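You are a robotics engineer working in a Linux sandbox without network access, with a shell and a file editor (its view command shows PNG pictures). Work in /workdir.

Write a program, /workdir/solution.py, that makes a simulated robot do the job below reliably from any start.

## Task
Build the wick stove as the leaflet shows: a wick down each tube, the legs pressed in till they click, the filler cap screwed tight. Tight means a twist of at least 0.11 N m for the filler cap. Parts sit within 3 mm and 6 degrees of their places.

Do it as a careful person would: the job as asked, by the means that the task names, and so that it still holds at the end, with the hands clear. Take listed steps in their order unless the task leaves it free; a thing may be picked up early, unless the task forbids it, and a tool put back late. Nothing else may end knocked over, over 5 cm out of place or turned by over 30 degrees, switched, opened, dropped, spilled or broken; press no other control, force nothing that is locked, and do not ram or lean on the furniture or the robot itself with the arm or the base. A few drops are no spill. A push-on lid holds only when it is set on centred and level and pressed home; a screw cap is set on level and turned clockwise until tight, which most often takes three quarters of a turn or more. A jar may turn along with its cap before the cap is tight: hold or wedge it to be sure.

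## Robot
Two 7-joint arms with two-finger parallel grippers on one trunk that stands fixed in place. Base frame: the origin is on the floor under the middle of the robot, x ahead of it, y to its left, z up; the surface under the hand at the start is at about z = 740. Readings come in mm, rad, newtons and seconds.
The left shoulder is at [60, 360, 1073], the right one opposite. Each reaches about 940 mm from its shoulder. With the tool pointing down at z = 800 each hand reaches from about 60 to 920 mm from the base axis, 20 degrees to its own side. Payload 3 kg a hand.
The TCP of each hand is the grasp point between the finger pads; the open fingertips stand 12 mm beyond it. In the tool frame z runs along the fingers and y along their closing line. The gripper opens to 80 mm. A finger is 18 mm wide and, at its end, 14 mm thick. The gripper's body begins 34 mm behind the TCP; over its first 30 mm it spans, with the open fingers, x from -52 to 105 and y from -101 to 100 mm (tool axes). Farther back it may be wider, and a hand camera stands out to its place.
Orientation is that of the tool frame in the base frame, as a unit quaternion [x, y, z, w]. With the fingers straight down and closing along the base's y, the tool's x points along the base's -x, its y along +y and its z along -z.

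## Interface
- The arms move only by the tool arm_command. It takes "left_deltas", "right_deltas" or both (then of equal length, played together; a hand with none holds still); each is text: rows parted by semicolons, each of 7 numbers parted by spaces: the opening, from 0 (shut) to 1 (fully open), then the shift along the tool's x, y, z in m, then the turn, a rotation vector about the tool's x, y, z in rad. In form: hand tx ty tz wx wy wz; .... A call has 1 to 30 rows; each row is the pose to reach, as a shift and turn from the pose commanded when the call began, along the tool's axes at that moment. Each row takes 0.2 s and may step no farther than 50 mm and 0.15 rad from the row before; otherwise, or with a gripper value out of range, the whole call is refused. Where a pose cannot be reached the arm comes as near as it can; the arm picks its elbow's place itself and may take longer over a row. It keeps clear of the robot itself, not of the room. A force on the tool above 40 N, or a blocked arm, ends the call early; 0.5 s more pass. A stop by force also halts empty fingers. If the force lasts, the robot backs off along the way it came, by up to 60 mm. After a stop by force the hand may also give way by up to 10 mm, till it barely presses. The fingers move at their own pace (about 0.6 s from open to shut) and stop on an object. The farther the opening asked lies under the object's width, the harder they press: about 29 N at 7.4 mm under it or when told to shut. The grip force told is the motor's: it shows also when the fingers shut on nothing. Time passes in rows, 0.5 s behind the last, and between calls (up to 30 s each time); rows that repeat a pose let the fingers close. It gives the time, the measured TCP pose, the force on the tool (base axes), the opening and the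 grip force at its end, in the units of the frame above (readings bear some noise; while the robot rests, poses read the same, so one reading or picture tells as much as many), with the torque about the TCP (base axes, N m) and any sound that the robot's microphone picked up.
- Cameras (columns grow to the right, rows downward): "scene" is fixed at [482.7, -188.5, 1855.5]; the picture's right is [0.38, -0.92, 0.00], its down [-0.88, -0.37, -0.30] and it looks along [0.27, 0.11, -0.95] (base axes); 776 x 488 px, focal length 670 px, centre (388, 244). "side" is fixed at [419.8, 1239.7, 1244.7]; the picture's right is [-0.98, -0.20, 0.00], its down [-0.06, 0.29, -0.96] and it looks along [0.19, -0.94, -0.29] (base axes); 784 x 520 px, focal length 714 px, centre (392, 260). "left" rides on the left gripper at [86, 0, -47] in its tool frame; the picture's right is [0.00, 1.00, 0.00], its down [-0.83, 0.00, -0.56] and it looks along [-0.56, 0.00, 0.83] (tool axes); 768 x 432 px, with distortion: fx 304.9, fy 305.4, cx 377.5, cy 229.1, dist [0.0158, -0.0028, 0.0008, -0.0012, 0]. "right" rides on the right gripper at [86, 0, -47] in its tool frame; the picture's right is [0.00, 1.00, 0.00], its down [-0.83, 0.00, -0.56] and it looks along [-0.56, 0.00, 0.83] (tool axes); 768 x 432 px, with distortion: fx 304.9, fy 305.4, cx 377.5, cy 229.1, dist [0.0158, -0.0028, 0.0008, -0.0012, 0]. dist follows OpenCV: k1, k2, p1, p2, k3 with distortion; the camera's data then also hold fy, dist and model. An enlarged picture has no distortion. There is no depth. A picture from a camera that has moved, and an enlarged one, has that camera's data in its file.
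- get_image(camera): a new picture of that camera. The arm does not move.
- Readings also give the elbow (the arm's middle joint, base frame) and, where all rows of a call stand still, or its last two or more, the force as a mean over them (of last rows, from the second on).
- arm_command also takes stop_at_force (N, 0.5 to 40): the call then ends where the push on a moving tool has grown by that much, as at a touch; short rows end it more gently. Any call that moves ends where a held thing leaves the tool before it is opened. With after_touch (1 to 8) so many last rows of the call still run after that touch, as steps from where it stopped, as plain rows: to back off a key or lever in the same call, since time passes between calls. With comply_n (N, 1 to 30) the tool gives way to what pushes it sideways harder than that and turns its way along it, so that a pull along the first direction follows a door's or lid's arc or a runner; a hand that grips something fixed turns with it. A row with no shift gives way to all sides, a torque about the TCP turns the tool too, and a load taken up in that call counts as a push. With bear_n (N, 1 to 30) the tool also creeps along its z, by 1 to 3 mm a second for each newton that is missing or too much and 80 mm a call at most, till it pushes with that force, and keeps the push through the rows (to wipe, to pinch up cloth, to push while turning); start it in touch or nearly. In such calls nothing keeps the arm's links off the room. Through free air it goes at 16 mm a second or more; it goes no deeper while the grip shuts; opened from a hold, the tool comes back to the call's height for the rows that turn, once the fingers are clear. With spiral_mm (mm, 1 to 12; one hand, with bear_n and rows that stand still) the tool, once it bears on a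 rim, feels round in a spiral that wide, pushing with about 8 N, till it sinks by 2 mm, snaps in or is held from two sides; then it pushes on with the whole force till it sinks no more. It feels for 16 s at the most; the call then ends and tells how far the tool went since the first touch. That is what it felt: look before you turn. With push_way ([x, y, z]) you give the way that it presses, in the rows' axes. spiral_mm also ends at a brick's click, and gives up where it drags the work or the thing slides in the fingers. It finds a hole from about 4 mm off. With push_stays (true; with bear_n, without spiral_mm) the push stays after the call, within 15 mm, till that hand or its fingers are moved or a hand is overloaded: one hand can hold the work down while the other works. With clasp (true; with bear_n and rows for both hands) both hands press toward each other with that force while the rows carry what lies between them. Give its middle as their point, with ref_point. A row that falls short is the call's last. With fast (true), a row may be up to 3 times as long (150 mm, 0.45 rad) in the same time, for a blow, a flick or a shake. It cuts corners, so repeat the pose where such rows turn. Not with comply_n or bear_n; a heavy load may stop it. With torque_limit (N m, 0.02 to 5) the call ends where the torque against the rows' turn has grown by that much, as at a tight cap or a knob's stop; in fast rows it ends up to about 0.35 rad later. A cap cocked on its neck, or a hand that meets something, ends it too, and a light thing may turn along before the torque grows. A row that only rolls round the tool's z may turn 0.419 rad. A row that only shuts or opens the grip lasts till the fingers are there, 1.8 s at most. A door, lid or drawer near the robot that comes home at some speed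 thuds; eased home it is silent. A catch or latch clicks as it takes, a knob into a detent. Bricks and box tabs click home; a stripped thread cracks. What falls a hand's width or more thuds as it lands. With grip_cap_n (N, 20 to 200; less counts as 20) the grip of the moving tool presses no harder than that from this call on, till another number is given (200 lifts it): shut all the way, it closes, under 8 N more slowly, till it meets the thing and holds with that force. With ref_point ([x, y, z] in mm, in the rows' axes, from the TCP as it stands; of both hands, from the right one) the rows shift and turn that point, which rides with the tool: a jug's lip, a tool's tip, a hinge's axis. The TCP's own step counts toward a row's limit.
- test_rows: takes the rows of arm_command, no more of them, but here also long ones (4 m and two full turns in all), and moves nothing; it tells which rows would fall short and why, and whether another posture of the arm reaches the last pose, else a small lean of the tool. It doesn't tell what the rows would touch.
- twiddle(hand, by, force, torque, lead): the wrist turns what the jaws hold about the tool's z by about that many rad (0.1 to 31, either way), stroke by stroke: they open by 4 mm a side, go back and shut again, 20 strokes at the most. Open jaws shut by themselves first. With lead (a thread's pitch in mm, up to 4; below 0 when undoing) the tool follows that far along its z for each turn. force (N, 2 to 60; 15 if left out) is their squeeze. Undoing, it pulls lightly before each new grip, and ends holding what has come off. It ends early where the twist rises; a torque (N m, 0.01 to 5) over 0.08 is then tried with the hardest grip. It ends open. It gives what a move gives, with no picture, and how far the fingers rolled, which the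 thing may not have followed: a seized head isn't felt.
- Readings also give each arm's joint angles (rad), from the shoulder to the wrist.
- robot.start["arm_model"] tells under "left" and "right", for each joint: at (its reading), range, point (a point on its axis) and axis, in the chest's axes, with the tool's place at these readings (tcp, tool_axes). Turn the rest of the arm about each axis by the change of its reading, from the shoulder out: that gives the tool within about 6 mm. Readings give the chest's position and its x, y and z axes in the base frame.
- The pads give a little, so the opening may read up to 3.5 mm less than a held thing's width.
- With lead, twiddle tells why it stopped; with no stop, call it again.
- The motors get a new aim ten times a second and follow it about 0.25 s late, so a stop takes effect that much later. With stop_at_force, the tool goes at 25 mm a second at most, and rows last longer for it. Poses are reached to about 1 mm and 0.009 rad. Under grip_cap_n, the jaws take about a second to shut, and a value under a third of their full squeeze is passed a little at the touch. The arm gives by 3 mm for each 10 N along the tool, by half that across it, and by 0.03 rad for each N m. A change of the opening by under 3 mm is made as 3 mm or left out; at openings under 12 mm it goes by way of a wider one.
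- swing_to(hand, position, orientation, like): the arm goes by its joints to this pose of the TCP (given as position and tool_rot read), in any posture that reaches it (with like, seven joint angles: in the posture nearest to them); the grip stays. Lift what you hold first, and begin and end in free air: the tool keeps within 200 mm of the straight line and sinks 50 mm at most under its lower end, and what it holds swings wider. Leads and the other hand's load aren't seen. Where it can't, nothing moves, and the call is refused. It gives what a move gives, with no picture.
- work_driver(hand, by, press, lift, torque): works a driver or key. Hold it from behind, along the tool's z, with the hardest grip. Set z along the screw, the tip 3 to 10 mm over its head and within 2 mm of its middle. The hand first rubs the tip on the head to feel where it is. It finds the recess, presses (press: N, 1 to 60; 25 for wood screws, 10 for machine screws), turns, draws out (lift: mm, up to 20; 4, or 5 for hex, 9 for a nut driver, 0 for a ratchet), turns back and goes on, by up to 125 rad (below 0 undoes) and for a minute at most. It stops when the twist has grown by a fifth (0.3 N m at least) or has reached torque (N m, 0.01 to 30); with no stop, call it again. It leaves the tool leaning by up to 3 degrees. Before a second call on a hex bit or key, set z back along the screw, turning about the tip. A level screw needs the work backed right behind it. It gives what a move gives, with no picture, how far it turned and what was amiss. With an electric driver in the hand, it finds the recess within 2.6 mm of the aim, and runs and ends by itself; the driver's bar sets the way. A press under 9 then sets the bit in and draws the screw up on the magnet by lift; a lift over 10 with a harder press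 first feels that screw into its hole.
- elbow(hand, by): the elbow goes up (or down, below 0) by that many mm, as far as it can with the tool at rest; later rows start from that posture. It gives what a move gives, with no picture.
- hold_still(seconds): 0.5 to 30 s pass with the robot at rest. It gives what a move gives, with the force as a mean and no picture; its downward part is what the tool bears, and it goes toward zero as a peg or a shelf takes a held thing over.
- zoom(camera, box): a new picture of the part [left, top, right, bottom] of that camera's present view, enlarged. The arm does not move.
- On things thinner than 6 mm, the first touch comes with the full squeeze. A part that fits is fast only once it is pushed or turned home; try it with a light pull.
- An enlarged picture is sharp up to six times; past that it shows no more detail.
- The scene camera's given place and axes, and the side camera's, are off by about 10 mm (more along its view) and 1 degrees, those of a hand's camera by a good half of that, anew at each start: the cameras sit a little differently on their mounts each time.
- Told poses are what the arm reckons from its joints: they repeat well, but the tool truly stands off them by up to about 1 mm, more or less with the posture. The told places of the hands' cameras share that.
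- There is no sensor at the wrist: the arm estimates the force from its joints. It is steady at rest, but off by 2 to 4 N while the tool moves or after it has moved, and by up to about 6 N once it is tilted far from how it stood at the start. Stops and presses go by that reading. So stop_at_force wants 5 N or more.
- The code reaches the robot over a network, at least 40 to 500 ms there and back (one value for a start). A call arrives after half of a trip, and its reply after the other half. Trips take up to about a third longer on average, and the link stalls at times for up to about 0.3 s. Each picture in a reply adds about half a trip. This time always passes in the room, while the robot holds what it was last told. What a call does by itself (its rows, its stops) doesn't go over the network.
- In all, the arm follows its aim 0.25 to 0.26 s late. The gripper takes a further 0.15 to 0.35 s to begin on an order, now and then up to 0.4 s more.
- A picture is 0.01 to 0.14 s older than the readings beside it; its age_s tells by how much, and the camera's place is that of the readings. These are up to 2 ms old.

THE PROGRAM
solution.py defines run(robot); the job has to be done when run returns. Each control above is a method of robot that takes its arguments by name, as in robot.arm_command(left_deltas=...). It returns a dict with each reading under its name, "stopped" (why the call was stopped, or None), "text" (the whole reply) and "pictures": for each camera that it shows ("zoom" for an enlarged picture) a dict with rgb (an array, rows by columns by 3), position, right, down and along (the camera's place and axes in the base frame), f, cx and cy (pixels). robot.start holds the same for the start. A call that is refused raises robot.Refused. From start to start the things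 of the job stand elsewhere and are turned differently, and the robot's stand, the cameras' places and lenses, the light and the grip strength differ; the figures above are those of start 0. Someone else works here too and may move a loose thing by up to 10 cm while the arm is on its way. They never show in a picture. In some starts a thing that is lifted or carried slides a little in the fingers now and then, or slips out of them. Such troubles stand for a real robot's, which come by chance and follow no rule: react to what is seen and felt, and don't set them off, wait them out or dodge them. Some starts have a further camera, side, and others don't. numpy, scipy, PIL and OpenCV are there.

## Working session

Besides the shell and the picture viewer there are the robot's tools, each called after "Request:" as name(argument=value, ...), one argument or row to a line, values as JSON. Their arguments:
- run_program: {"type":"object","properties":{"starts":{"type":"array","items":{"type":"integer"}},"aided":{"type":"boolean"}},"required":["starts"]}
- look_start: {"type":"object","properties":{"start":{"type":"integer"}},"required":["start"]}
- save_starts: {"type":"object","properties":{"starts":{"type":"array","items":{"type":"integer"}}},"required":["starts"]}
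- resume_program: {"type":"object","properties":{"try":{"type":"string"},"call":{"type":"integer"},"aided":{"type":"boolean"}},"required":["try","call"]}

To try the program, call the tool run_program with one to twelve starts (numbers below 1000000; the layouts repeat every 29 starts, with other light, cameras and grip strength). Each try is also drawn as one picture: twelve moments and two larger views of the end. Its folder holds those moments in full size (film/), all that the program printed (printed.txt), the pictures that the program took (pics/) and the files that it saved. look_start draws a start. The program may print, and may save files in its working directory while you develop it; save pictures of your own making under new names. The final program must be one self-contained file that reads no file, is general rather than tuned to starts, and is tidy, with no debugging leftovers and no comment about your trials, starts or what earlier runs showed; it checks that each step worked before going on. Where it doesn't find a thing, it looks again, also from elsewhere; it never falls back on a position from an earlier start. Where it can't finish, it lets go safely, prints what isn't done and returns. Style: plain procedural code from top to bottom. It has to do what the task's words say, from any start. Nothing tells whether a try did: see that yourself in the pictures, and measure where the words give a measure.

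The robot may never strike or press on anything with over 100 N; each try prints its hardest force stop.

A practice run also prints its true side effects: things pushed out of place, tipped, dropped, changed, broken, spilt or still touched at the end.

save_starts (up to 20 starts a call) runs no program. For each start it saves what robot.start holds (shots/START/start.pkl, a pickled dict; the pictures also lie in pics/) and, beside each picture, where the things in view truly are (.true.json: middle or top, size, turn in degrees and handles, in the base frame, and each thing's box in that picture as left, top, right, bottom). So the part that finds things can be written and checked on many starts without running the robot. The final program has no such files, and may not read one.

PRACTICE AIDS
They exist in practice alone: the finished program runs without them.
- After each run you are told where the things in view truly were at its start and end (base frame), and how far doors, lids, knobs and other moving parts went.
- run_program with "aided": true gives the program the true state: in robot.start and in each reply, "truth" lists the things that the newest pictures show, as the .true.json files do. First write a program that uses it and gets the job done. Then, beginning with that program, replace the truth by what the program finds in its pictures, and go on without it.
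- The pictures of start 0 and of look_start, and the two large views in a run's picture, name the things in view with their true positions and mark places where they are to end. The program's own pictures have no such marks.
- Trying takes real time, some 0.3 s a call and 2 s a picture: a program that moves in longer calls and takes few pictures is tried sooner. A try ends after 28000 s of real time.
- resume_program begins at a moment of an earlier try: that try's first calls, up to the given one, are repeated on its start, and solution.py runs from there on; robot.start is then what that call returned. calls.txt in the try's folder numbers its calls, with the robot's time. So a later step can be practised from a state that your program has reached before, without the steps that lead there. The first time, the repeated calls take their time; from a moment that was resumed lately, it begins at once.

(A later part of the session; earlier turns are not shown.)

Request:
run_program(
  starts=[19,44,45,46,47,49,50,51],
  aided=true,
)

```text
start 19: the program ran to its end; ended at 1532 s after 808 calls; force stops 0; side effects: none; picture: runs/034_start19/film.png
truly, at the start (base frame, mm): stove tank middle [757.0, -3.0, 792.0], turned -78.0 degrees; cotton wick middle [671.0, 346.0, 777.0], turned -88.0 degrees; cotton wick middle [711.0, 347.0, 777.0], turned -88.0 degrees; cotton wick middle [672.0, 306.0, 777.0], turned -88.0 degrees; cotton wick middle [712.0, 307.0, 777.0], turned -88.0 degrees; cotton wick middle [673.0, 266.0, 777.0], turned -88.0 degrees; cotton wick middle [713.0, 267.0, 777.0], turned -88.0 degrees; small burner sleeve middle [722.0, 441.0, 776.0], turned 22.0 degrees; large burner sleeve middle [877.0, 274.0, 775.0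], turned -31.0 degrees; pan ring middle [805.0, -323.0, 755.0], turned 147.0 degrees; filler cap middle [571.0, -141.0, 751.0], turned -174.0 degrees; stove leg middle [599.0, -227.0, 811.0], turned -99.0 degrees; stove leg middle [592.0, -271.0, 811.0], turned -99.0 degrees; stove leg middle [585.0, -316.0, 811.0], turned -99.0 degrees; leg block middle [592.0, -271.0, 755.0], turned -99.0 degrees; wick block middle [692.0, 306.0, 753.0], turned -88.0 degrees
truly, at the end (base frame, mm): stove tank middle [737.0, -23.0, 792.0], turned -114.0 degrees; cotton wick middle [696.0, -28.0, 821.0], turned 91.0 degrees; cotton wick middle [753.0, 14.0, 821.0], turned -162.0 degrees; cotton wick middle [713.0, 10.0, 821.0], turned 151.0 degrees; cotton wick middle [778.0, -18.0, 821.0], turned -175.0 degrees; cotton wick middle [674.0, 233.0, 762.0], turned 68.0 degrees; cotton wick middle [720.0, -61.0, 821.0], turned -175.0 degrees; small burner sleeve middle [737.0, -23.0, 871.0], turned 24.0 degrees; large burner sleeve middle [737.0, -22.0, 870.0], turned -35.0 degrees; pan ring middle [734.0, -25.0, 924.0], turned 126.0 degrees; filler cap middle [648.0, 16.0, 822.0], turned -12.0 degrees; stove leg middle [726.0, 71.0, 856.0], turned -153.0 degrees; stove leg middle [824.0, -61.0, 856.0], turned -71.0 degrees; stove leg middle [660.0, -80.0, 856.0], turned 16.0 degrees; leg block middle [592.0, -272.0, 755.0], turned -99.0 degrees; wick block middle [691.0, 307.0, 753.0], turned -88.0 degrees

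 #51 cap k1 611,-102,751/180 (#74 cap is not where it was) (#103 cap slipped out of the right hand) ok
 #240 wick 1 k4 671,345,778/1 ok ok
 #322 wick 3 k0 672,306,778/0 ok ok
 #387 wick 5 k3 674,232,762/128 X X X X X X X X X X GIVE UP (#416 wick 6 slipped out of the left hand) ok
 #464 small sleeve k4 724,441,776/0 ok
 #511 large sleeve k3 882,238,775/0 ok
 #562 leg 1 k8 585,-315,811/0 ok
 #625 leg 2 k7 592,-272,812/0 (#657 ound no way there; nothing moved) ok
 #702 leg 3 k0 599,-227,811/0 ok
 #761 ring k0 804,-322,755/0 ok

start 44: the program ran to its end; ended at 1308 s after 710 calls; force stops 0; side effects: none; picture: runs/034_start44/film.png
truly, at the start (base frame, mm): stove tank middle [816.0, -38.0, 792.0], turned 4.0 degrees; cotton wick middle [662.0, 312.0, 777.0], turned -81.0 degrees; cotton wick middle [701.0, 318.0, 777.0], turned -81.0 degrees; cotton wick middle [668.0, 272.0, 777.0], turned -81.0 degrees; cotton wick middle [707.0, 278.0, 777.0], turned -81.0 degrees; cotton wick middle [674.0, 233.0, 777.0], turned -81.0 degrees; cotton wick middle [714.0, 239.0, 777.0], turned -81.0 degrees; small burner sleeve middle [595.0, 84.0, 776.0], turned 10.0 degrees; large burner sleeve middle [925.0, 236.0, 775.0], turned -82.0 degrees; pan ring middle [823.0, -369.0, 755.0], turned -18.0 degrees; filler cap middle [635.0, -120.0, 751.0], turned 100.0 degrees; stove leg middle [643.0, -206.0, 811.0], turned -89.0 degrees; stove leg middle [644.0, -251.0, 811.0], turned -89.0 degrees; stove leg middle [645.0, -296.0, 811.0], turned -89.0 degrees; wick block middle [688.0, 275.0, 753.0], turned -81.0 degrees; leg block middle [644.0, -251.0, 755.0], turned -89.0 degrees
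truly, at the end (base frame, mm): stove tank middle [747.0, -7.0, 792.0], turned -5.0 degrees; cotton wick middle [771.0, 27.0, 821.0], turned -81.0 degrees; cotton wick middle [706.0, -3.0, 821.0], turned -80.0 degrees; cotton wick middle [723.0, -41.0, 821.0], turned -88.0 degrees; cotton wick middle [730.0, 31.0, 821.0], turned -81.0 degrees; cotton wick middle [764.0, -43.0, 821.0], turned -90.0 degrees; cotton wick middle [787.0, -10.0, 821.0], turned -81.0 degrees; small burner sleeve middle [747.0, -7.0, 871.0], turned -42.0 degrees; large burner sleeve middle [748.0, -7.0, 870.0], turned -84.0 degrees; pan ring middle [822.0, -368.0, 755.0], turned -18.0 degrees; filler cap middle [738.0, -103.0, 822.0], turned 98.0 degrees; stove leg middle [585.0, -215.0, 764.0], turned -61.0 degrees; stove leg middle [824.0, -61.0, 856.0], turned -87.0 degrees; stove leg middle [661.0, -46.0, 856.0], turned -91.0 degrees; leg block middle [644.0, -252.0, 755.0], turned -89.0 degrees; wick block middle [688.0, 276.0, 753.0], turned -81.0 degrees

 #55 cap k0 629,-115,751/0 ok
 #189 wick 1 k0 661,312,778/1 ok ok
 #254 wick 3 k0 668,272,778/0 ok ok
 #319 wick 5 k7 674,233,778/0 ok ok
 #387 small sleeve k4 703,169,776/180 ok
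 #447 large sleeve k3 917,293,775/0 ok
 #498 leg 1 k4 585,-215,764/111 X X X X X X X X X X GIVE UP
 #572 leg 2 k0 644,-252,811/0 ok
 #627 leg 3 k7 645,-297,812/0 ok
 #682 ring k0 822,-368,755/0 found

start 45: the program ran to its end; ended at 2109 s after 1011 calls; force stops 0; side effects: none; picture: runs/034_start45/film.png
truly, at the start (base frame, mm): stove tank middle [746.0, 42.0, 792.0], turned -92.0 degrees; cotton wick middle [637.0, 320.0, 777.0], turned -81.0 degrees; cotton wick middle [677.0, 326.0, 777.0], turned -81.0 degrees; cotton wick middle [643.0, 280.0, 777.0], turned -81.0 degrees; cotton wick middle [683.0, 286.0, 777.0], turned -81.0 degrees; cotton wick middle [650.0, 241.0, 777.0], turned -81.0 degrees; cotton wick middle [689.0, 247.0, 777.0], turned -81.0 degrees; small burner sleeve middle [598.0, 466.0, 776.0], turned 173.0 degrees; large burner sleeve middle [906.0, 258.0, 775.0], turned -67.0 degrees; pan ring middle [828.0, -232.0, 755.0], turned -83.0 degrees; filler cap middle [585.0, 56.0, 751.0], turned 143.0 degrees; stove leg middle [604.0, -130.0, 811.0], turned -94.0 degrees; stove leg middle [601.0, -175.0, 811.0], turned -94.0 degrees; stove leg middle [598.0, -220.0, 811.0], turned -94.0 degrees; leg block middle [601.0, -175.0, 755.0], turned -94.0 degrees; wick block middle [663.0, 283.0, 753.0], turned -81.0 degrees
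truly, at the end (base frame, mm): stove tank middle [739.0, -3.0, 792.0], turned -120.0 degrees; cotton wick middle [760.0, 33.0, 821.0], turned -82.0 degrees; cotton wick middle [698.0, -3.0, 821.0], turned -75.0 degrees; cotton wick middle [780.0, -3.0, 822.0], turned -94.0 degrees; cotton wick middle [719.0, -39.0, 821.0], turned -78.0 degrees; cotton wick middle [649.0, 243.0, 778.0], turned -82.0 degrees; cotton wick middle [760.0, -38.0, 821.0], turned -83.0 degrees; small burner sleeve middle [740.0, -3.0, 871.0], turned 174.0 degrees; large burner sleeve middle [739.0, -3.0, 870.0], turned -69.0 degrees; pan ring middle [829.0, -232.0, 755.0], turned -83.0 degrees; filler cap middle [655.0, 45.0, 822.0], turned -112.0 degrees; stove leg middle [582.0, -130.0, 826.0], turned -99.0 degrees; stove leg middle [822.0, -50.0, 856.0], turned -144.0 degrees; stove leg middle [657.0, -51.0, 856.0], turned 19.0 degrees; wick block middle [663.0, 284.0, 753.0], turned -81.0 degrees; leg block middle [601.0, -175.0, 755.0], turned -94.0 degrees

 #56 cap k1 614,42,758/119 ok
 #216 wick 1 k1 637,319,778/0 ok (#261 wick 2 slipped out of the left hand) ok
 #308 wick 3 k0 642,280,778/1 X X X X X X X X X X GIVE UP ok
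 #471 wick 5 k0 643,281,777/0 650,241,778/0 ok ok
 #536 small sleeve k0 598,468,776/0 ok
 #585 large sleeve k2 902,250,775/0 ok
 #635 leg 1 k2 598,-220,811/0 (#670 ound no way there; nothing moved) ok
 #712 leg 2 k1 600,-175,811/0 ok
 #764 leg 3 k9 582,-130,826/21 N N GIVE UP
 #982 ring k7 829,-232,755/0 found

start 46: the program ran to its end; ended at 2945 s after 1640 calls; force stops 0; side effects: none; picture: runs/034_start46/film.png
truly, at the start (base frame, mm): stove tank middle [823.0, -1.0, 792.0], turned -97.0 degrees; cotton wick middle [717.0, 353.0, 777.0], turned -107.0 degrees; cotton wick middle [755.0, 342.0, 777.0], turned -107.0 degrees; cotton wick middle [705.0, 315.0, 777.0], turned -107.0 degrees; cotton wick middle [744.0, 303.0, 777.0], turned -107.0 degrees; cotton wick middle [694.0, 277.0, 777.0], turned -107.0 degrees; cotton wick middle [732.0, 265.0, 777.0], turned -107.0 degrees; small burner sleeve middle [610.0, 319.0, 776.0], turned 111.0 degrees; large burner sleeve middle [937.0, 238.0, 775.0], turned -87.0 degrees; pan ring middle [812.0, -333.0, 755.0], turned -17.0 degrees; filler cap middle [607.0, -31.0, 751.0], turned -73.0 degrees; stove leg middle [618.0, -122.0, 811.0], turned -98.0 degrees; stove leg middle [611.0, -167.0, 811.0], turned -98.0 degrees; stove leg middle [605.0, -211.0, 811.0], turned -98.0 degrees; leg block middle [611.0, -167.0, 755.0], turned -98.0 degrees
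truly, at the end (base frame, mm): stove tank middle [766.0, -20.0, 792.0], turned -126.0 degrees; cotton wick middle [806.0, -24.0, 821.0], turned -177.0 degrees; cotton wick middle [741.0, -52.0, 821.0], turned -119.0 degrees; cotton wick middle [791.0, 13.0, 821.0], turned -104.0 degrees; cotton wick middle [742.0, 306.0, 778.0], turned -120.0 degrees; cotton wick middle [725.0, -15.0, 821.0], turned -104.0 degrees; cotton wick middle [750.0, 18.0, 821.0], turned -108.0 degrees; small burner sleeve middle [765.0, -20.0, 871.0], turned 110.0 degrees; large burner sleeve middle [766.0, -20.0, 870.0], turned -87.0 degrees; pan ring middle [766.0, -18.0, 924.0], turned -6.0 degrees; filler cap middle [688.0, 38.0, 823.0], turned 44.0 degrees; stove leg middle [776.0, 75.0, 856.0], turned -35.0 degrees; stove leg middle [842.0, -76.0, 856.0], turned 135.0 degrees; stove leg middle [679.0, -58.0, 856.0], turned -94.0 degrees; wick block middle [724.0, 312.0, 753.0], turned -106.0 degrees; leg block middle [611.0, -167.0, 755.0], turned -98.0 degrees

 #50 cap k6  ok
 #198 wick 1 k0 731,265,778/0 ok ok
 #263 wick 3 k7 748,320,788/39 N N GIVE UP ok (#626 fingers did not get hold of the wick 5)
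 #676 wick 5 k7 754,344,778/0 742,306,778/0 ok ok
 #806 small sleeve k6 615,321,776/0 ok
 #899 large sleeve k0 937,264,775/0 ok
 #1013 leg 1 k1 604,-211,812/0 ok
 #1154 leg 2 k1 611,-166,811/0 ok
 #1298 leg 3 k4 617,-122,811/0 ok
 #1486 ring k0 811,-333,755/0 ok

start 47: the program ran to its end; ended at 639 s after 255 calls; force stops 0; side effects: none; picture: runs/034_start47/film.png
truly, at the start (base frame, mm): stove tank middle [803.0, 11.0, 792.0], turned -89.0 degrees; cotton wick middle [674.0, 304.0, 777.0], turned -101.0 degrees; cotton wick middle [713.0, 296.0, 777.0], turned -101.0 degrees; cotton wick middle [666.0, 265.0, 777.0], turned -101.0 degrees; cotton wick middle [705.0, 257.0, 777.0], turned -101.0 degrees; cotton wick middle [658.0, 225.0, 777.0], turned -101.0 degrees; cotton wick middle [697.0, 217.0, 777.0], turned -101.0 degrees; small burner sleeve middle [621.0, 83.0, 776.0], turned -25.0 degrees; large burner sleeve middle [959.0, 311.0, 775.0], turned 74.0 degrees; pan ring middle [842.0, -324.0, 755.0], turned -169.0 degrees; filler cap middle [622.0, -45.0, 751.0], turned -39.0 degrees; stove leg middle [605.0, -172.0, 811.0], turned -100.0 degrees; stove leg middle [598.0, -217.0, 811.0], turned -100.0 degrees; stove leg middle [590.0, -261.0, 811.0], turned -100.0 degrees; wick block middle [686.0, 261.0, 753.0], turned -101.0 degrees; leg block middle [598.0, -217.0, 755.0], turned -100.0 degrees
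truly, at the end (base frame, mm): stove tank middle [861.0, -31.0, 792.0], turned -126.0 degrees; cotton wick middle [674.0, 304.0, 777.0], turned -101.0 degrees; cotton wick middle [713.0, 296.0, 777.0], turned -101.0 degrees; cotton wick middle [666.0, 265.0, 777.0], turned -101.0 degrees; cotton wick middle [705.0, 257.0, 777.0], turned -101.0 degrees; cotton wick middle [658.0, 225.0, 777.0], turned -101.0 degrees; cotton wick middle [697.0, 217.0, 777.0], turned -101.0 degrees; small burner sleeve middle [621.0, 83.0, 776.0], turned -25.0 degrees; large burner sleeve middle [959.0, 311.0, 775.0], turned 74.0 degrees; pan ring middle [842.0, -324.0, 755.0], turned -169.0 degrees; filler cap middle [782.0, 25.0, 829.0], turned -62.0 degrees; stove leg middle [605.0, -172.0, 811.0], turned -100.0 degrees; stove leg middle [598.0, -217.0, 811.0], turned -100.0 degrees; stove leg middle [590.0, -261.0, 811.0], turned -100.0 degrees; leg block middle [598.0, -217.0, 755.0], turned -100.0 degrees; wick block middle [686.0, 261.0, 753.0], turned -101.0 degrees

 #55 cap k7 647,26,751/180 d (#115 cap slipped out of the right hand) d d r X X X X X X

start 49: the program ran to its end; ended at 1242 s after 716 calls; force stops 0; side effects: none; picture: runs/034_start49/film.png
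truly, at the start (base frame, mm): stove tank middle [821.0, 116.0, 792.0], turned -90.0 degrees; cotton wick middle [677.0, 431.0, 777.0], turned -118.0 degrees; cotton wick middle [712.0, 412.0, 777.0], turned -118.0 degrees; cotton wick middle [658.0, 395.0, 777.0], turned -118.0 degrees; cotton wick middle [693.0, 377.0, 777.0], turned -118.0 degrees; cotton wick middle [639.0, 360.0, 777.0], turned -118.0 degrees; cotton wick middle [674.0, 341.0, 777.0], turned -118.0 degrees; small burner sleeve middle [749.0, 522.0, 776.0], turned -14.0 degrees; large burner sleeve middle [839.0, 351.0, 775.0], turned 114.0 degrees; pan ring middle [815.0, -235.0, 755.0], turned 120.0 degrees; filler cap middle [587.0, 262.0, 751.0], turned -174.0 degrees; stove leg middle [609.0, -60.0, 811.0], turned -95.0 degrees; stove leg middle [605.0, -104.0, 811.0], turned -95.0 degrees; stove leg middle [602.0, -149.0, 811.0], turned -95.0 degrees; leg block middle [605.0, -104.0, 755.0], turned -95.0 degrees; wick block middle [676.0, 386.0, 753.0], turned -118.0 degrees
truly, at the end (base frame, mm): stove tank middle [695.0, 93.0, 792.0], turned -108.0 degrees; cotton wick middle [655.0, 85.0, 821.0], turned -121.0 degrees; cotton wick middle [735.0, 102.0, 821.0], turned -113.0 degrees; cotton wick middle [682.0, 54.0, 821.0], turned -117.0 degrees; cotton wick middle [721.0, 63.0, 821.0], turned -119.0 degrees; cotton wick middle [668.0, 124.0, 821.0], turned -117.0 degrees; cotton wick middle [707.0, 132.0, 821.0], turned -120.0 degrees; small burner sleeve middle [695.0, 94.0, 871.0], turned -15.0 degrees; large burner sleeve middle [696.0, 93.0, 870.0], turned 111.0 degrees; pan ring middle [693.0, 93.0, 924.0], turned 132.0 degrees; filler cap middle [603.0, 124.0, 822.0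], turned 17.0 degrees; stove leg middle [676.0, 187.0, 856.0], turned -155.0 degrees; stove leg middle [785.0, 63.0, 856.0], turned -159.0 degrees; stove leg middle [624.0, 30.0, 856.0], turned -97.0 degrees; wick block middle [675.0, 386.0, 753.0], turned -118.0 degrees; leg block middle [605.0, -105.0, 755.0], turned -94.0 degrees

 #52 cap k0  ok
 #201 wick 1 k3 674,342,778/1 ok ok
 #266 wick 3 k0 693,376,778/0 ok ok
 #331 wick 5 k7 713,412,778/1 ok ok
 #397 small sleeve k7 760,527,776/0 ok
 #444 large sleeve k7 837,350,775/0 ok
 #494 leg 1 k0 601,-150,811/0 ok
 #547 leg 2 k0 606,-105,811/0 ok
 #601 leg 3 k3 618,-76,775/90 ok
 #670 ring k0 814,-236,755/0 ok

start 50: the program ran to its end; ended at 2223 s after 942 calls; force stops 0; side effects: none; picture: runs/034_start50/film.png
truly, at the start (base frame, mm): stove tank middle [754.0, 29.0, 792.0], turned 92.0 degrees; cotton wick middle [676.0, 280.0, 777.0], turned -95.0 degrees; cotton wick middle [715.0, 276.0, 777.0], turned -95.0 degrees; cotton wick middle [672.0, 240.0, 777.0], turned -95.0 degrees; cotton wick middle [712.0, 237.0, 777.0], turned -95.0 degrees; cotton wick middle [668.0, 200.0, 777.0], turned -95.0 degrees; cotton wick middle [708.0, 197.0, 777.0], turned -95.0 degrees; small burner sleeve middle [928.0, 392.0, 776.0], turned 109.0 degrees; large burner sleeve middle [658.0, 407.0, 775.0], turned -45.0 degrees; pan ring middle [834.0, -254.0, 755.0], turned -25.0 degrees; filler cap middle [600.0, -125.0, 751.0], turned -175.0 degrees; stove leg middle [646.0, -204.0, 811.0], turned -96.0 degrees; stove leg middle [641.0, -248.0, 811.0], turned -96.0 degrees; stove leg middle [636.0, -293.0, 811.0], turned -96.0 degrees; leg block middle [641.0, -248.0, 755.0], turned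 -96.0 degrees; wick block middle [692.0, 238.0, 753.0], turned -95.0 degrees
truly, at the end (base frame, mm): stove tank middle [723.0, 16.0, 792.0], turned 6.0 degrees; cotton wick middle [706.0, -20.0, 821.0], turned -94.0 degrees; cotton wick middle [732.0, 314.0, 759.0], turned -112.0 degrees; cotton wick middle [682.0, 12.0, 821.0], turned -93.0 degrees; cotton wick middle [763.0, 21.0, 821.0], turned -93.0 degrees; cotton wick middle [699.0, 50.0, 821.0], turned -93.0 degrees; cotton wick middle [739.0, 54.0, 821.0], turned -92.0 degrees; small burner sleeve middle [723.0, 16.0, 871.0], turned 94.0 degrees; large burner sleeve middle [1110.0, 713.0, 795.0], turned 126.0 degrees; pan ring middle [723.0, 19.0, 924.0], turned 6.0 degrees; filler cap middle [733.0, -80.0, 823.0], turned -156.0 degrees; stove leg middle [809.0, -22.0, 856.0], turned -94.0 degrees; stove leg middle [713.0, 111.0, 856.0], turned 25.0 degrees; stove leg middle [646.0, -39.0, 856.0], turned -150.0 degrees; leg block middle [640.0, -248.0, 755.0], turned -96.0 degrees; wick block middle [691.0, 238.0, 753.0], turned -95.0 degrees

 #68 cap k0 556,-154,751/180 ok
 #196 wick 1 k3 708,196,778/0 ok ok
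 #263 wick 3 k0 711,237,777/0 ok ok
 #328 wick 5 k1 720,308,762/129 X X X X X X X X X X GIVE UP ok
 #375 small sleeve k0 924,390,776/0 ok
 #422 large sleeve k5 875,467,797/90 N N GIVE UP
 #621 leg 1 k4 636,-293,812/0 (#654 ound no way there; nothing moved) ok
 #695 leg 2 k6 640,-249,812/0 ok
 #743 leg 3 k1 645,-204,812/0 (#774 ound no way there; nothing moved) ok
 #895 ring k7 833,-255,755/0 ok

start 51: the program ran to its end; ended at 1519 s after 793 calls; force stops 0; side effects: none; picture: runs/034_start51/film.png
truly, at the start (base frame, mm): stove tank middle [788.0, -20.0, 792.0], turned -86.0 degrees; cotton wick middle [575.0, 226.0, 777.0], turned -95.0 degrees; cotton wick middle [615.0, 223.0, 777.0], turned -95.0 degrees; cotton wick middle [572.0, 186.0, 777.0], turned -95.0 degrees; cotton wick middle [611.0, 183.0, 777.0], turned -95.0 degrees; cotton wick middle [568.0, 147.0, 777.0], turned -95.0 degrees; cotton wick middle [608.0, 143.0, 777.0], turned -95.0 degrees; small burner sleeve middle [730.0, 419.0, 776.0], turned 148.0 degrees; large burner sleeve middle [936.0, 356.0, 775.0], turned -111.0 degrees; pan ring middle [804.0, -311.0, 755.0], turned -78.0 degrees; filler cap middle [610.0, -35.0, 751.0], turned -139.0 degrees; stove leg middle [588.0, -131.0, 811.0], turned -89.0 degrees; stove leg middle [589.0, -176.0, 811.0], turned -89.0 degrees; stove leg middle [590.0, -221.0, 811.0], turned -89.0 degrees; leg block middle [589.0, -176.0, 755.0], turned -89.0 degrees; wick block middle [592.0, 185.0, 753.0], turned -95.0 degrees
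truly, at the end (base frame, mm): stove tank middle [739.0, -32.0, 792.0], turned -115.0 degrees; cotton wick middle [763.0, -65.0, 821.0], turned -93.0 degrees; cotton wick middle [781.0, -28.0, 821.0], turned -145.0 degrees; cotton wick middle [722.0, -68.0, 821.0], turned -93.0 degrees; cotton wick middle [757.0, 6.0, 821.0], turned -98.0 degrees; cotton wick middle [698.0, -35.0, 821.0], turned -91.0 degrees; cotton wick middle [716.0, 2.0, 821.0], turned -93.0 degrees; small burner sleeve middle [739.0, -32.0, 871.0], turned 85.0 degrees; large burner sleeve middle [1000.0, 135.0, 775.0], turned 142.0 degrees; pan ring middle [741.0, -33.0, 924.0], turned -115.0 degrees; filler cap middle [652.0, 10.0, 822.0], turned 161.0 degrees; stove leg middle [661.0, -86.0, 856.0], turned -85.0 degrees; stove leg middle [731.0, 63.0, 856.0], turned 62.0 degrees; stove leg middle [825.0, -72.0, 856.0], turned -87.0 degrees; leg block middle [589.0, -176.0, 755.0], turned -89.0 degrees; wick block middle [591.0, 184.0, 753.0], turned -95.0 degrees

 #56 cap k0 610,-35,751/0 ok
 #211 wick 1 k2 607,143,778/0 ok ok
 #277 wick 3 k4 612,183,778/0 ok ok
 #343 wick 5 k0 615,223,778/1 ok ok
 #412 small sleeve k0 732,419,776/0 ok
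 #460 large sleeve k8 1000,135,775/180 X X X X X X X X X X GIVE UP
 #543 leg 1 k1 589,-132,811/0 ok
 #594 leg 2 k5 589,-177,811/0 (#625 leg 2 slipped out of the right hand) ok
 #697 leg 3 k3 590,-221,812/0 ok
 #750 ring k0 803,-311,755/0 ok
```

```bash
cd /workdir && ls && cat build.sh && wc -l src/*.py && cat src/h_job.py
```

```text
__pycache__
build.sh
dev
final.py
pics
runs
shots
solution.py
src
src_v1
src_v2
start0
tmp
tools
cd /workdir; cat src/[a-y]_*.py > final.py; if [ "$1" = final ]; then cp final.py solution.py; else cat final.py src/z_dev.py $1 > solution.py; fi; python -m py_compile solution.py; wc -l final.py
   93 src/a_geom.py
   89 src/b_model.py
  122 src/c_world.py
  176 src/d_arm.py
  314 src/e_sight.py
  147 src/f_look.py
  236 src/g_plan.py
  319 src/h_job.py
   68 src/z_dev.py
 1564 total


# ---------------------------------------------------------------- handling parts

def grasp(robot, hand, name, grip, handle=None):
    """Close the fingers on a thing. Tell False, with nothing held, if it turns out to have been moved."""
    part, stand = handle or PARTS[kind(name)], name if things[name][0] == 'room' else things[name][0]
    aims[:] = [where(name) @ grip]
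    way = where(name)[:3, 2] * -np.sign(grip[2, 2]) if name == 'large sleeve' else UP
    back = frame(way * ((outline(name) - aims[0][:3, 3]) @ way + 24).max())
    make_way(robot, hand)
    travel(robot, hand, aloft(hand, back @ where(name) @ grip), part['opening'])
    if not look(robot, hand, stand):
        return False
    move(robot, hand, back @ where(name) @ grip, 15)
    if stand != 'tank' and not look(robot, hand, stand):
        return False
    feel(robot, hand, where(name) @ grip, 8)
    if apart(where(hand), where(name) @ grip) < 4 and abs(set_jaws(robot, hand, 0) - part['width']) < 2.5:
        return True
    set_jaws(robot, hand, part['opening'])
    move(robot, hand, back @ where(hand), 10)
    if name != 'tank':
        lose(name)
    raise Trouble(f'the fingers did not get hold of the {name}')


def drag(robot, name):
    """Slide a part that the fingers cannot get round into the open, with the shut fingertips."""
    choice = next(filter(None, (plan_drag(name, shift) for shift in ways_out(name)[:30])), None)
    if not choice:
        raise Trouble(f'no hand gets at the {name}')
    hand, pose, shifts = choice
    aims[:] = [pose]
    make_way(robot, hand)
    travel(robot, hand, raised(pose, 30), 1)
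    feel(robot, hand, raised(pose, -6), 6)
    note(name, frame(shifts[-1] - shifts[0]) @ where(name), 'nowhere')
    command(robot, hand, frame(shifts) @ where(hand), stop_at_force=20)
    rise(robot, hand)


def hand_over(robot, giver, name, grip):
    """Hold a part out to the other hand, which takes it with this grip."""
    taker, part = other_hand(giver), PARTS[kind(name)]
    tilt = -10 - np.degrees(np.arccos(-things[name][1][2, 2])) / 2.25
    travel(robot, giver, tool_pose((620, 0, TABLE + 400), SIDES[giver] * np.pi / 2, tilt))
    measure_held(robot, giver, name)
    goals, points = where(name) @ turns(name) @ grip, hand_points(part['opening'])
    gaps = [cdist(apply(where(giver), points), apply(goal, points)).min() for goal in goals]
    goal = goals[np.argmax(np.minimum(gaps, 20) - abs(lean_and_swivel(taker, goals)[1] - 220) / 30)]
    travel(robot, taker, goal @ upright(z=-130), part['opening'])
    move(robot, taker, goal @ upright(z=-50), 15)
    feel(robot, taker, goal)
    if apart(where(taker), goal) < 4 and abs(set_jaws(robot, taker, 0) - part['width']) < 2.5:
        note(name, where(name), taker)
    idle = other_hand(things[name][0])
    set_jaws(robot, idle, part['opening'])
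    move(robot, idle, where(idle) @ upright(z=-130), 15)
    park(robot, idle)
    if idle == taker:
        raise Trouble(f'the {taker} hand did not get hold of the {name}')


def pick(robot, name):
    """Lift a part. Give the hand that has it, and the holder and places that its grip suits."""
    for _ in range(6):
        choice = plan(name)
        if not choice:
            make_room(robot, name)
            raise Trouble(f'the {name} was too cramped to grip')
        hand, grip, next_grip, holder, places = choice
        if grasp(robot, hand, name, grip):
            note(name, where(name), hand)
            heard.clear()
            move(robot, hand, raised(where(hand), 30), 10)
            rise(robot, hand)
            if next_grip is not None:
                hand_over(robot, hand, name, next_grip)
            measure_held(robot, things[name][0], name)
            return things[name][0], holder, places
    raise Trouble(f'the {name} does not stay put')


def set_in(robot, hand, name, holder, places):
    """Lower the held part into the handiest of these places, trying a little to each side if it catches."""
    part, misses = PARTS[kind(name)], 0
    for _ in range(8):
        goals = where(holder) @ places @ inverse(things[name][1])
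        costs = pose_costs(hand, raised(goals, 2), obstacle_maps(name), part['opening'])
        if costs.min() == np.inf:
            raise Trouble(f'the place for the {name} is out of reach')
        best = np.argmin(costs - 10 * (angle_between(goals, where(hand)) < 0.08))
        aims[:] = [goals[best]]
        travel(robot, hand, raised(goals[best], part['entry'] + 35))
        if measure_held(robot, hand, name) and (holder == 'room' or look(robot, hand, holder)):
            nudge = upright(*polar(0.8 * np.sqrt(misses), 137.5 * misses))
            goal = nudge @ where(holder) @ places[best] @ inverse(things[name][1])
            move(robot, hand, raised(goal, part['entry'] + 8), 8)
            feel(robot, hand, raised(goal, -3))
            if where(hand)[2, 3] < goal[2, 3] + part['slack'] or 'snap' in heard or holder == 'room':
                return places[best]
            misses += 1
    raise Trouble(f'the {name} does not go in')


def let_go(robot, hand, name):
    set_jaws(robot, hand, PARTS[kind(name)]['opening'])
    rise(robot, hand)


def leave(robot, hand, name, holder, place):
    """Let go of a part that has been set in. One set down leaning on the table has to be looked for again."""
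    things[name] = 'nowhere' if holder == 'room' and place[2, 2] < 0.99 else holder, place
    if kind(name) == 'leg' and holder == 'tank':
        press(robot, hand)
    let_go(robot, hand, name)


def press(robot, hand):
    """Push the held leg down, harder each time, until it clicks."""
    for force in (15, 22, 30, 36):
        if 'snap' not in heard:
            feel(robot, hand, raised(where(hand), -0.7 * force), force)


def grasp_on_tank(robot, name, choices):
    """Take hold of a part on the tank. The choices, the best first, are grips and how far they must be free to roll."""
    for grips, sweep in choices * 4:
        poses, maps, opening = where(name) @ grips, obstacle_maps(name), PARTS[kind(name)]['width'] + 9
        rolls = upright(yaw=np.linspace(0, sweep, 5))
        costs = {hand: sum(pose_costs(hand, poses @ roll, maps, opening) for roll in rolls)
                 + apart(where(hand), poses) / 20 for hand in SIDES}
        hand = min(SIDES, key=lambda side: costs[side].min())
        if costs[hand].min() < np.inf and grasp(robot, hand, name, grips[costs[hand].argmin()]):
            return hand, sweep
    raise Trouble(f'no hand gets at the {name} on the tank')


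def click_leg(robot, name):
    """Press a leg that stands in its socket, unless it has clicked already. Tell whether it has clicked now."""
    if 'snap' not in heard:
        hand, _ = grasp_on_tank(robot, name, [(combined(ALL_ROUND, PARTS['leg']['grips'][:3]), 0)])
        press(robot, hand)
        let_go(robot, hand, name)
    return 'snap' in heard


def cap_grips(sweep):
    """Grips from which the fingers can roll by sweep without coming between the cap and the burner's rim."""
    headings = np.linspace(np.pi / 4, sweep - np.pi / 4, 7)
    return combined(ALL_ROUND[::18], tool_pose((0, 0, 19), headings, 0)), sweep


def screw_cap(robot):
    """Turn the cap clockwise, stroke by stroke. Tell whether it ends tight, with the strokes stalling at 0.18 N m.

    The grip is light, so that the pads slip on the tight cap before the tank turns along. The torque reading is noisy,
    so it takes three stalls in a row once the fingers have rolled farther than the thread is long, and twelve before.
    """
    things['cap'] = 'tank', raised(PARTS['cap']['seats'][0], PARTS['cap']['above'])
    hand, sweep = grasp_on_tank(robot, 'cap', [cap_grips(sweep) for sweep in (np.pi / 2, 0.9, 0.5)])
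    angles = np.linspace(0, sweep, 2 + int(sweep / 0.135))[1:]
    start, turned, stalls, lead = where(hand), 0, 0, 3 / (2 * np.pi)
    for _ in range(70):
        set_jaws(robot, hand, 0, 20)
        before = where(hand)
        stopped = command(robot, hand, raised(before, -angles * lead) @ upright(yaw=angles), torque_limit=0.18)
        turn = yaw_of(inverse(before) @ where(hand))
        turned, stalls = turned + turn, stalls + 1 if stopped and turn < 0.55 else 0
        tight = stalls >= (3 if turned * lead > PARTS['cap']['above'] + 1 else 12)
        set_jaws(robot, hand, 40)
        if tight or turned > 30:
            break
        move(robot, hand, raised(start, -min(2.5, turned * lead)))
    rise(robot, hand)
    return tight


def slide_tank(robot, spot):
    """Slide and turn the tank toward a spot. Tell False if no hand can."""
    slide = plan_slide(spot, BOSS)
    if not slide and apart(spot, where('tank')) > 30:
        slide = plan_slide(spot, SOCKET)
    if slide:
        hand, handle, grip, track = slide
        if grasp(robot, hand, 'tank', grip, handle):
            command(robot, hand, track @ grip)
            moved = where(hand) @ inverse(grip)
            note('tank', upright(*moved[:2, 3], TABLE, yaw_of(moved)))
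            set_jaws(robot, hand, handle['opening'])
            rise(robot, hand)
            look(robot, hand, 'tank')
    return bool(slide)


def bring_tank_near(robot):
    """Get every open seat within easy reach. The more there is on the tank, the less readily it is moved."""
    for _ in range(6):
        if stretch(where('tank')) < 10 + 3 * len(held_by('tank')):
            return
        spot = tank_spots()[0]
        if stretch(where('tank')) < stretch(spot) + 15 or not slide_tank(robot, spot):
            return


def make_room(robot, name):
    """Free a part that the fingers cannot get round: take the tank away from it, or else slide it into the open."""
    spots, distance = tank_spots(), length((middle(name) - middle('tank'))[:2])
    spots = spots[length(spots[:, :2, 3] - middle(name)[:2]) > distance + 50]
    if not (120 < distance < 175 and len(spots) and slide_tank(robot, spots[0])):
        drag(robot, name)
    lose(name)


# ---------------------------------------------------------------- the job

def survey(robot):
    """Find the tank, calibrate the cameras on it, and find whatever else is missing and may stand on the table."""
    find(robot, ['tank'])
    if 'tank' not in known():
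        raise Trouble('the tank is nowhere to be seen')
    for hand in SIDES:
        if hand not in mounts:
            calibrate(robot, hand)
    find(robot, [name for name in held_by('nowhere') if where(name)[2, 3] < TABLE + 2 and where(name)[2, 2] > 0.99])


def nearest(name, holder, places):
    places = combined(places, alike(name))
    poses = where(holder) @ places
    return places[np.argmin(length(middle(name, poses) - middle(name)) + angle_between(poses, where(name)))]


def recover(robot, name):
    """Find a part that is not where it was thought to be. It may have dropped into its seat or back into its block."""
    if things[name][0] != 'nowhere':
        raise Trouble(f'the {things[name][0]} is nowhere to be seen')
    seats = raised(nearest(name, 'tank', free_seats(name)), (0, 3, 6) if name == 'cap' else [0])
    if length(middle(name)[:2] - middle(name, where('tank') @ seats[0])[:2]) < 15 and sits(robot, name, seats):
        return
    homes = [('tank', free_seats(name))] + ([free_holes(name)] if kind(name) in BLOCKS else [])
    holes = np.vstack([where(holder) @ places for holder, places in homes])
    stances = combined(raised(np.eye(4), range(0, 45, 4)), combined(ALL_ROUND[::4], sloped((1, 3, 5))))
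    find_fallen(robot, name, combined(holes, stances))
    for holder, places in homes:
        if off_place(name, holder, nearest(name, holder, places)) < 2.5:
            things[name] = holder, nearest(name, holder, places)


def fit_part(robot, name):
    """Take a part to its seat and make sure of it. Tell False if it could only be set down better for now."""
    if name not in known():
        recover(robot, name)
    if things[name][0] != 'tank':
        if where(name)[2, 2] > 0.9:
            bring_tank_near(robot)
        hand, holder, places = pick(robot, name)
        leave(robot, hand, name, holder, set_in(robot, hand, name, holder, places))
        if holder != 'tank':
            return False
    fast = screw_cap(robot) if name == 'cap' else name not in LEGS or click_leg(robot, name)
    if not (sits(robot, name, [nearest(name, 'tank', free_seats(name))]) and fast):
        raise Trouble(f'the {name} is not home')
    return True


def set_aside(robot, hand, name):
    """Put a held part down out of the way; failing that, lower it until it touches."""
    for holder, places in list(destinations(name))[1:]:
        try:
            if held_by(hand):
                leave(robot, hand, name, holder, set_in(robot, hand, name, holder, places))
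        except (Trouble, robot.Refused) as trouble:
            print(trouble)
    if held_by(hand):
        feel(robot, hand, raised(where(hand), TABLE - 3 - outline(name)[:, 2].min()))
        lose(name)
        let_go(robot, hand, name)


def free_hands(robot):
    for hand in SIDES:
        for name in held_by(hand):
            set_aside(robot, hand, name)
        if not openings[hand]:
            set_jaws(robot, hand, min(80, readings[hand + '_width'] + 12))
        rise(robot, hand)


def run(robot):
    for record in (mounts, heard, aims, shunned):
        record.clear()
    readings.update(robot.start)
    openings.update(left=80, right=80)
    things.update({name: ('nowhere', upright(700, 0, TABLE)) for name in SHAPES if name not in BLOCKS})
    things.update({name: ('wick block', upright(x, y, 6)) for name, (x, y) in zip(WICKS, WICK_HOLES)})
    things.update({name: ('leg block', upright(x, y, 6)) for name, (x, y) in zip(LEGS, LEG_HOLES)})
    todo, tries = list(ORDER), dict.fromkeys(ORDER, 0)
    while todo and tries[todo[0]] < 12:
        tries[todo[0]] += 1
        try:
            free_hands(robot)
            survey(robot)
            if fit_part(robot, todo[0]):
                tries[todo.pop(0)] = 0
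                shunned.clear()
        except Exception as trouble:
            # Whatever went wrong, the step is begun afresh.
            print(trouble)
            shunned.extend(aims)
            todo = [name for name in ORDER if name in todo + SLEEVES]
    try:
        free_hands(robot)
        for hand in SIDES:
            park(robot, hand)
    except (Trouble, robot.Refused) as trouble:
        print(trouble)
    print('Not done: ' + ', '.join(dict.fromkeys(todo)) if todo else 'The stove is built.')
```

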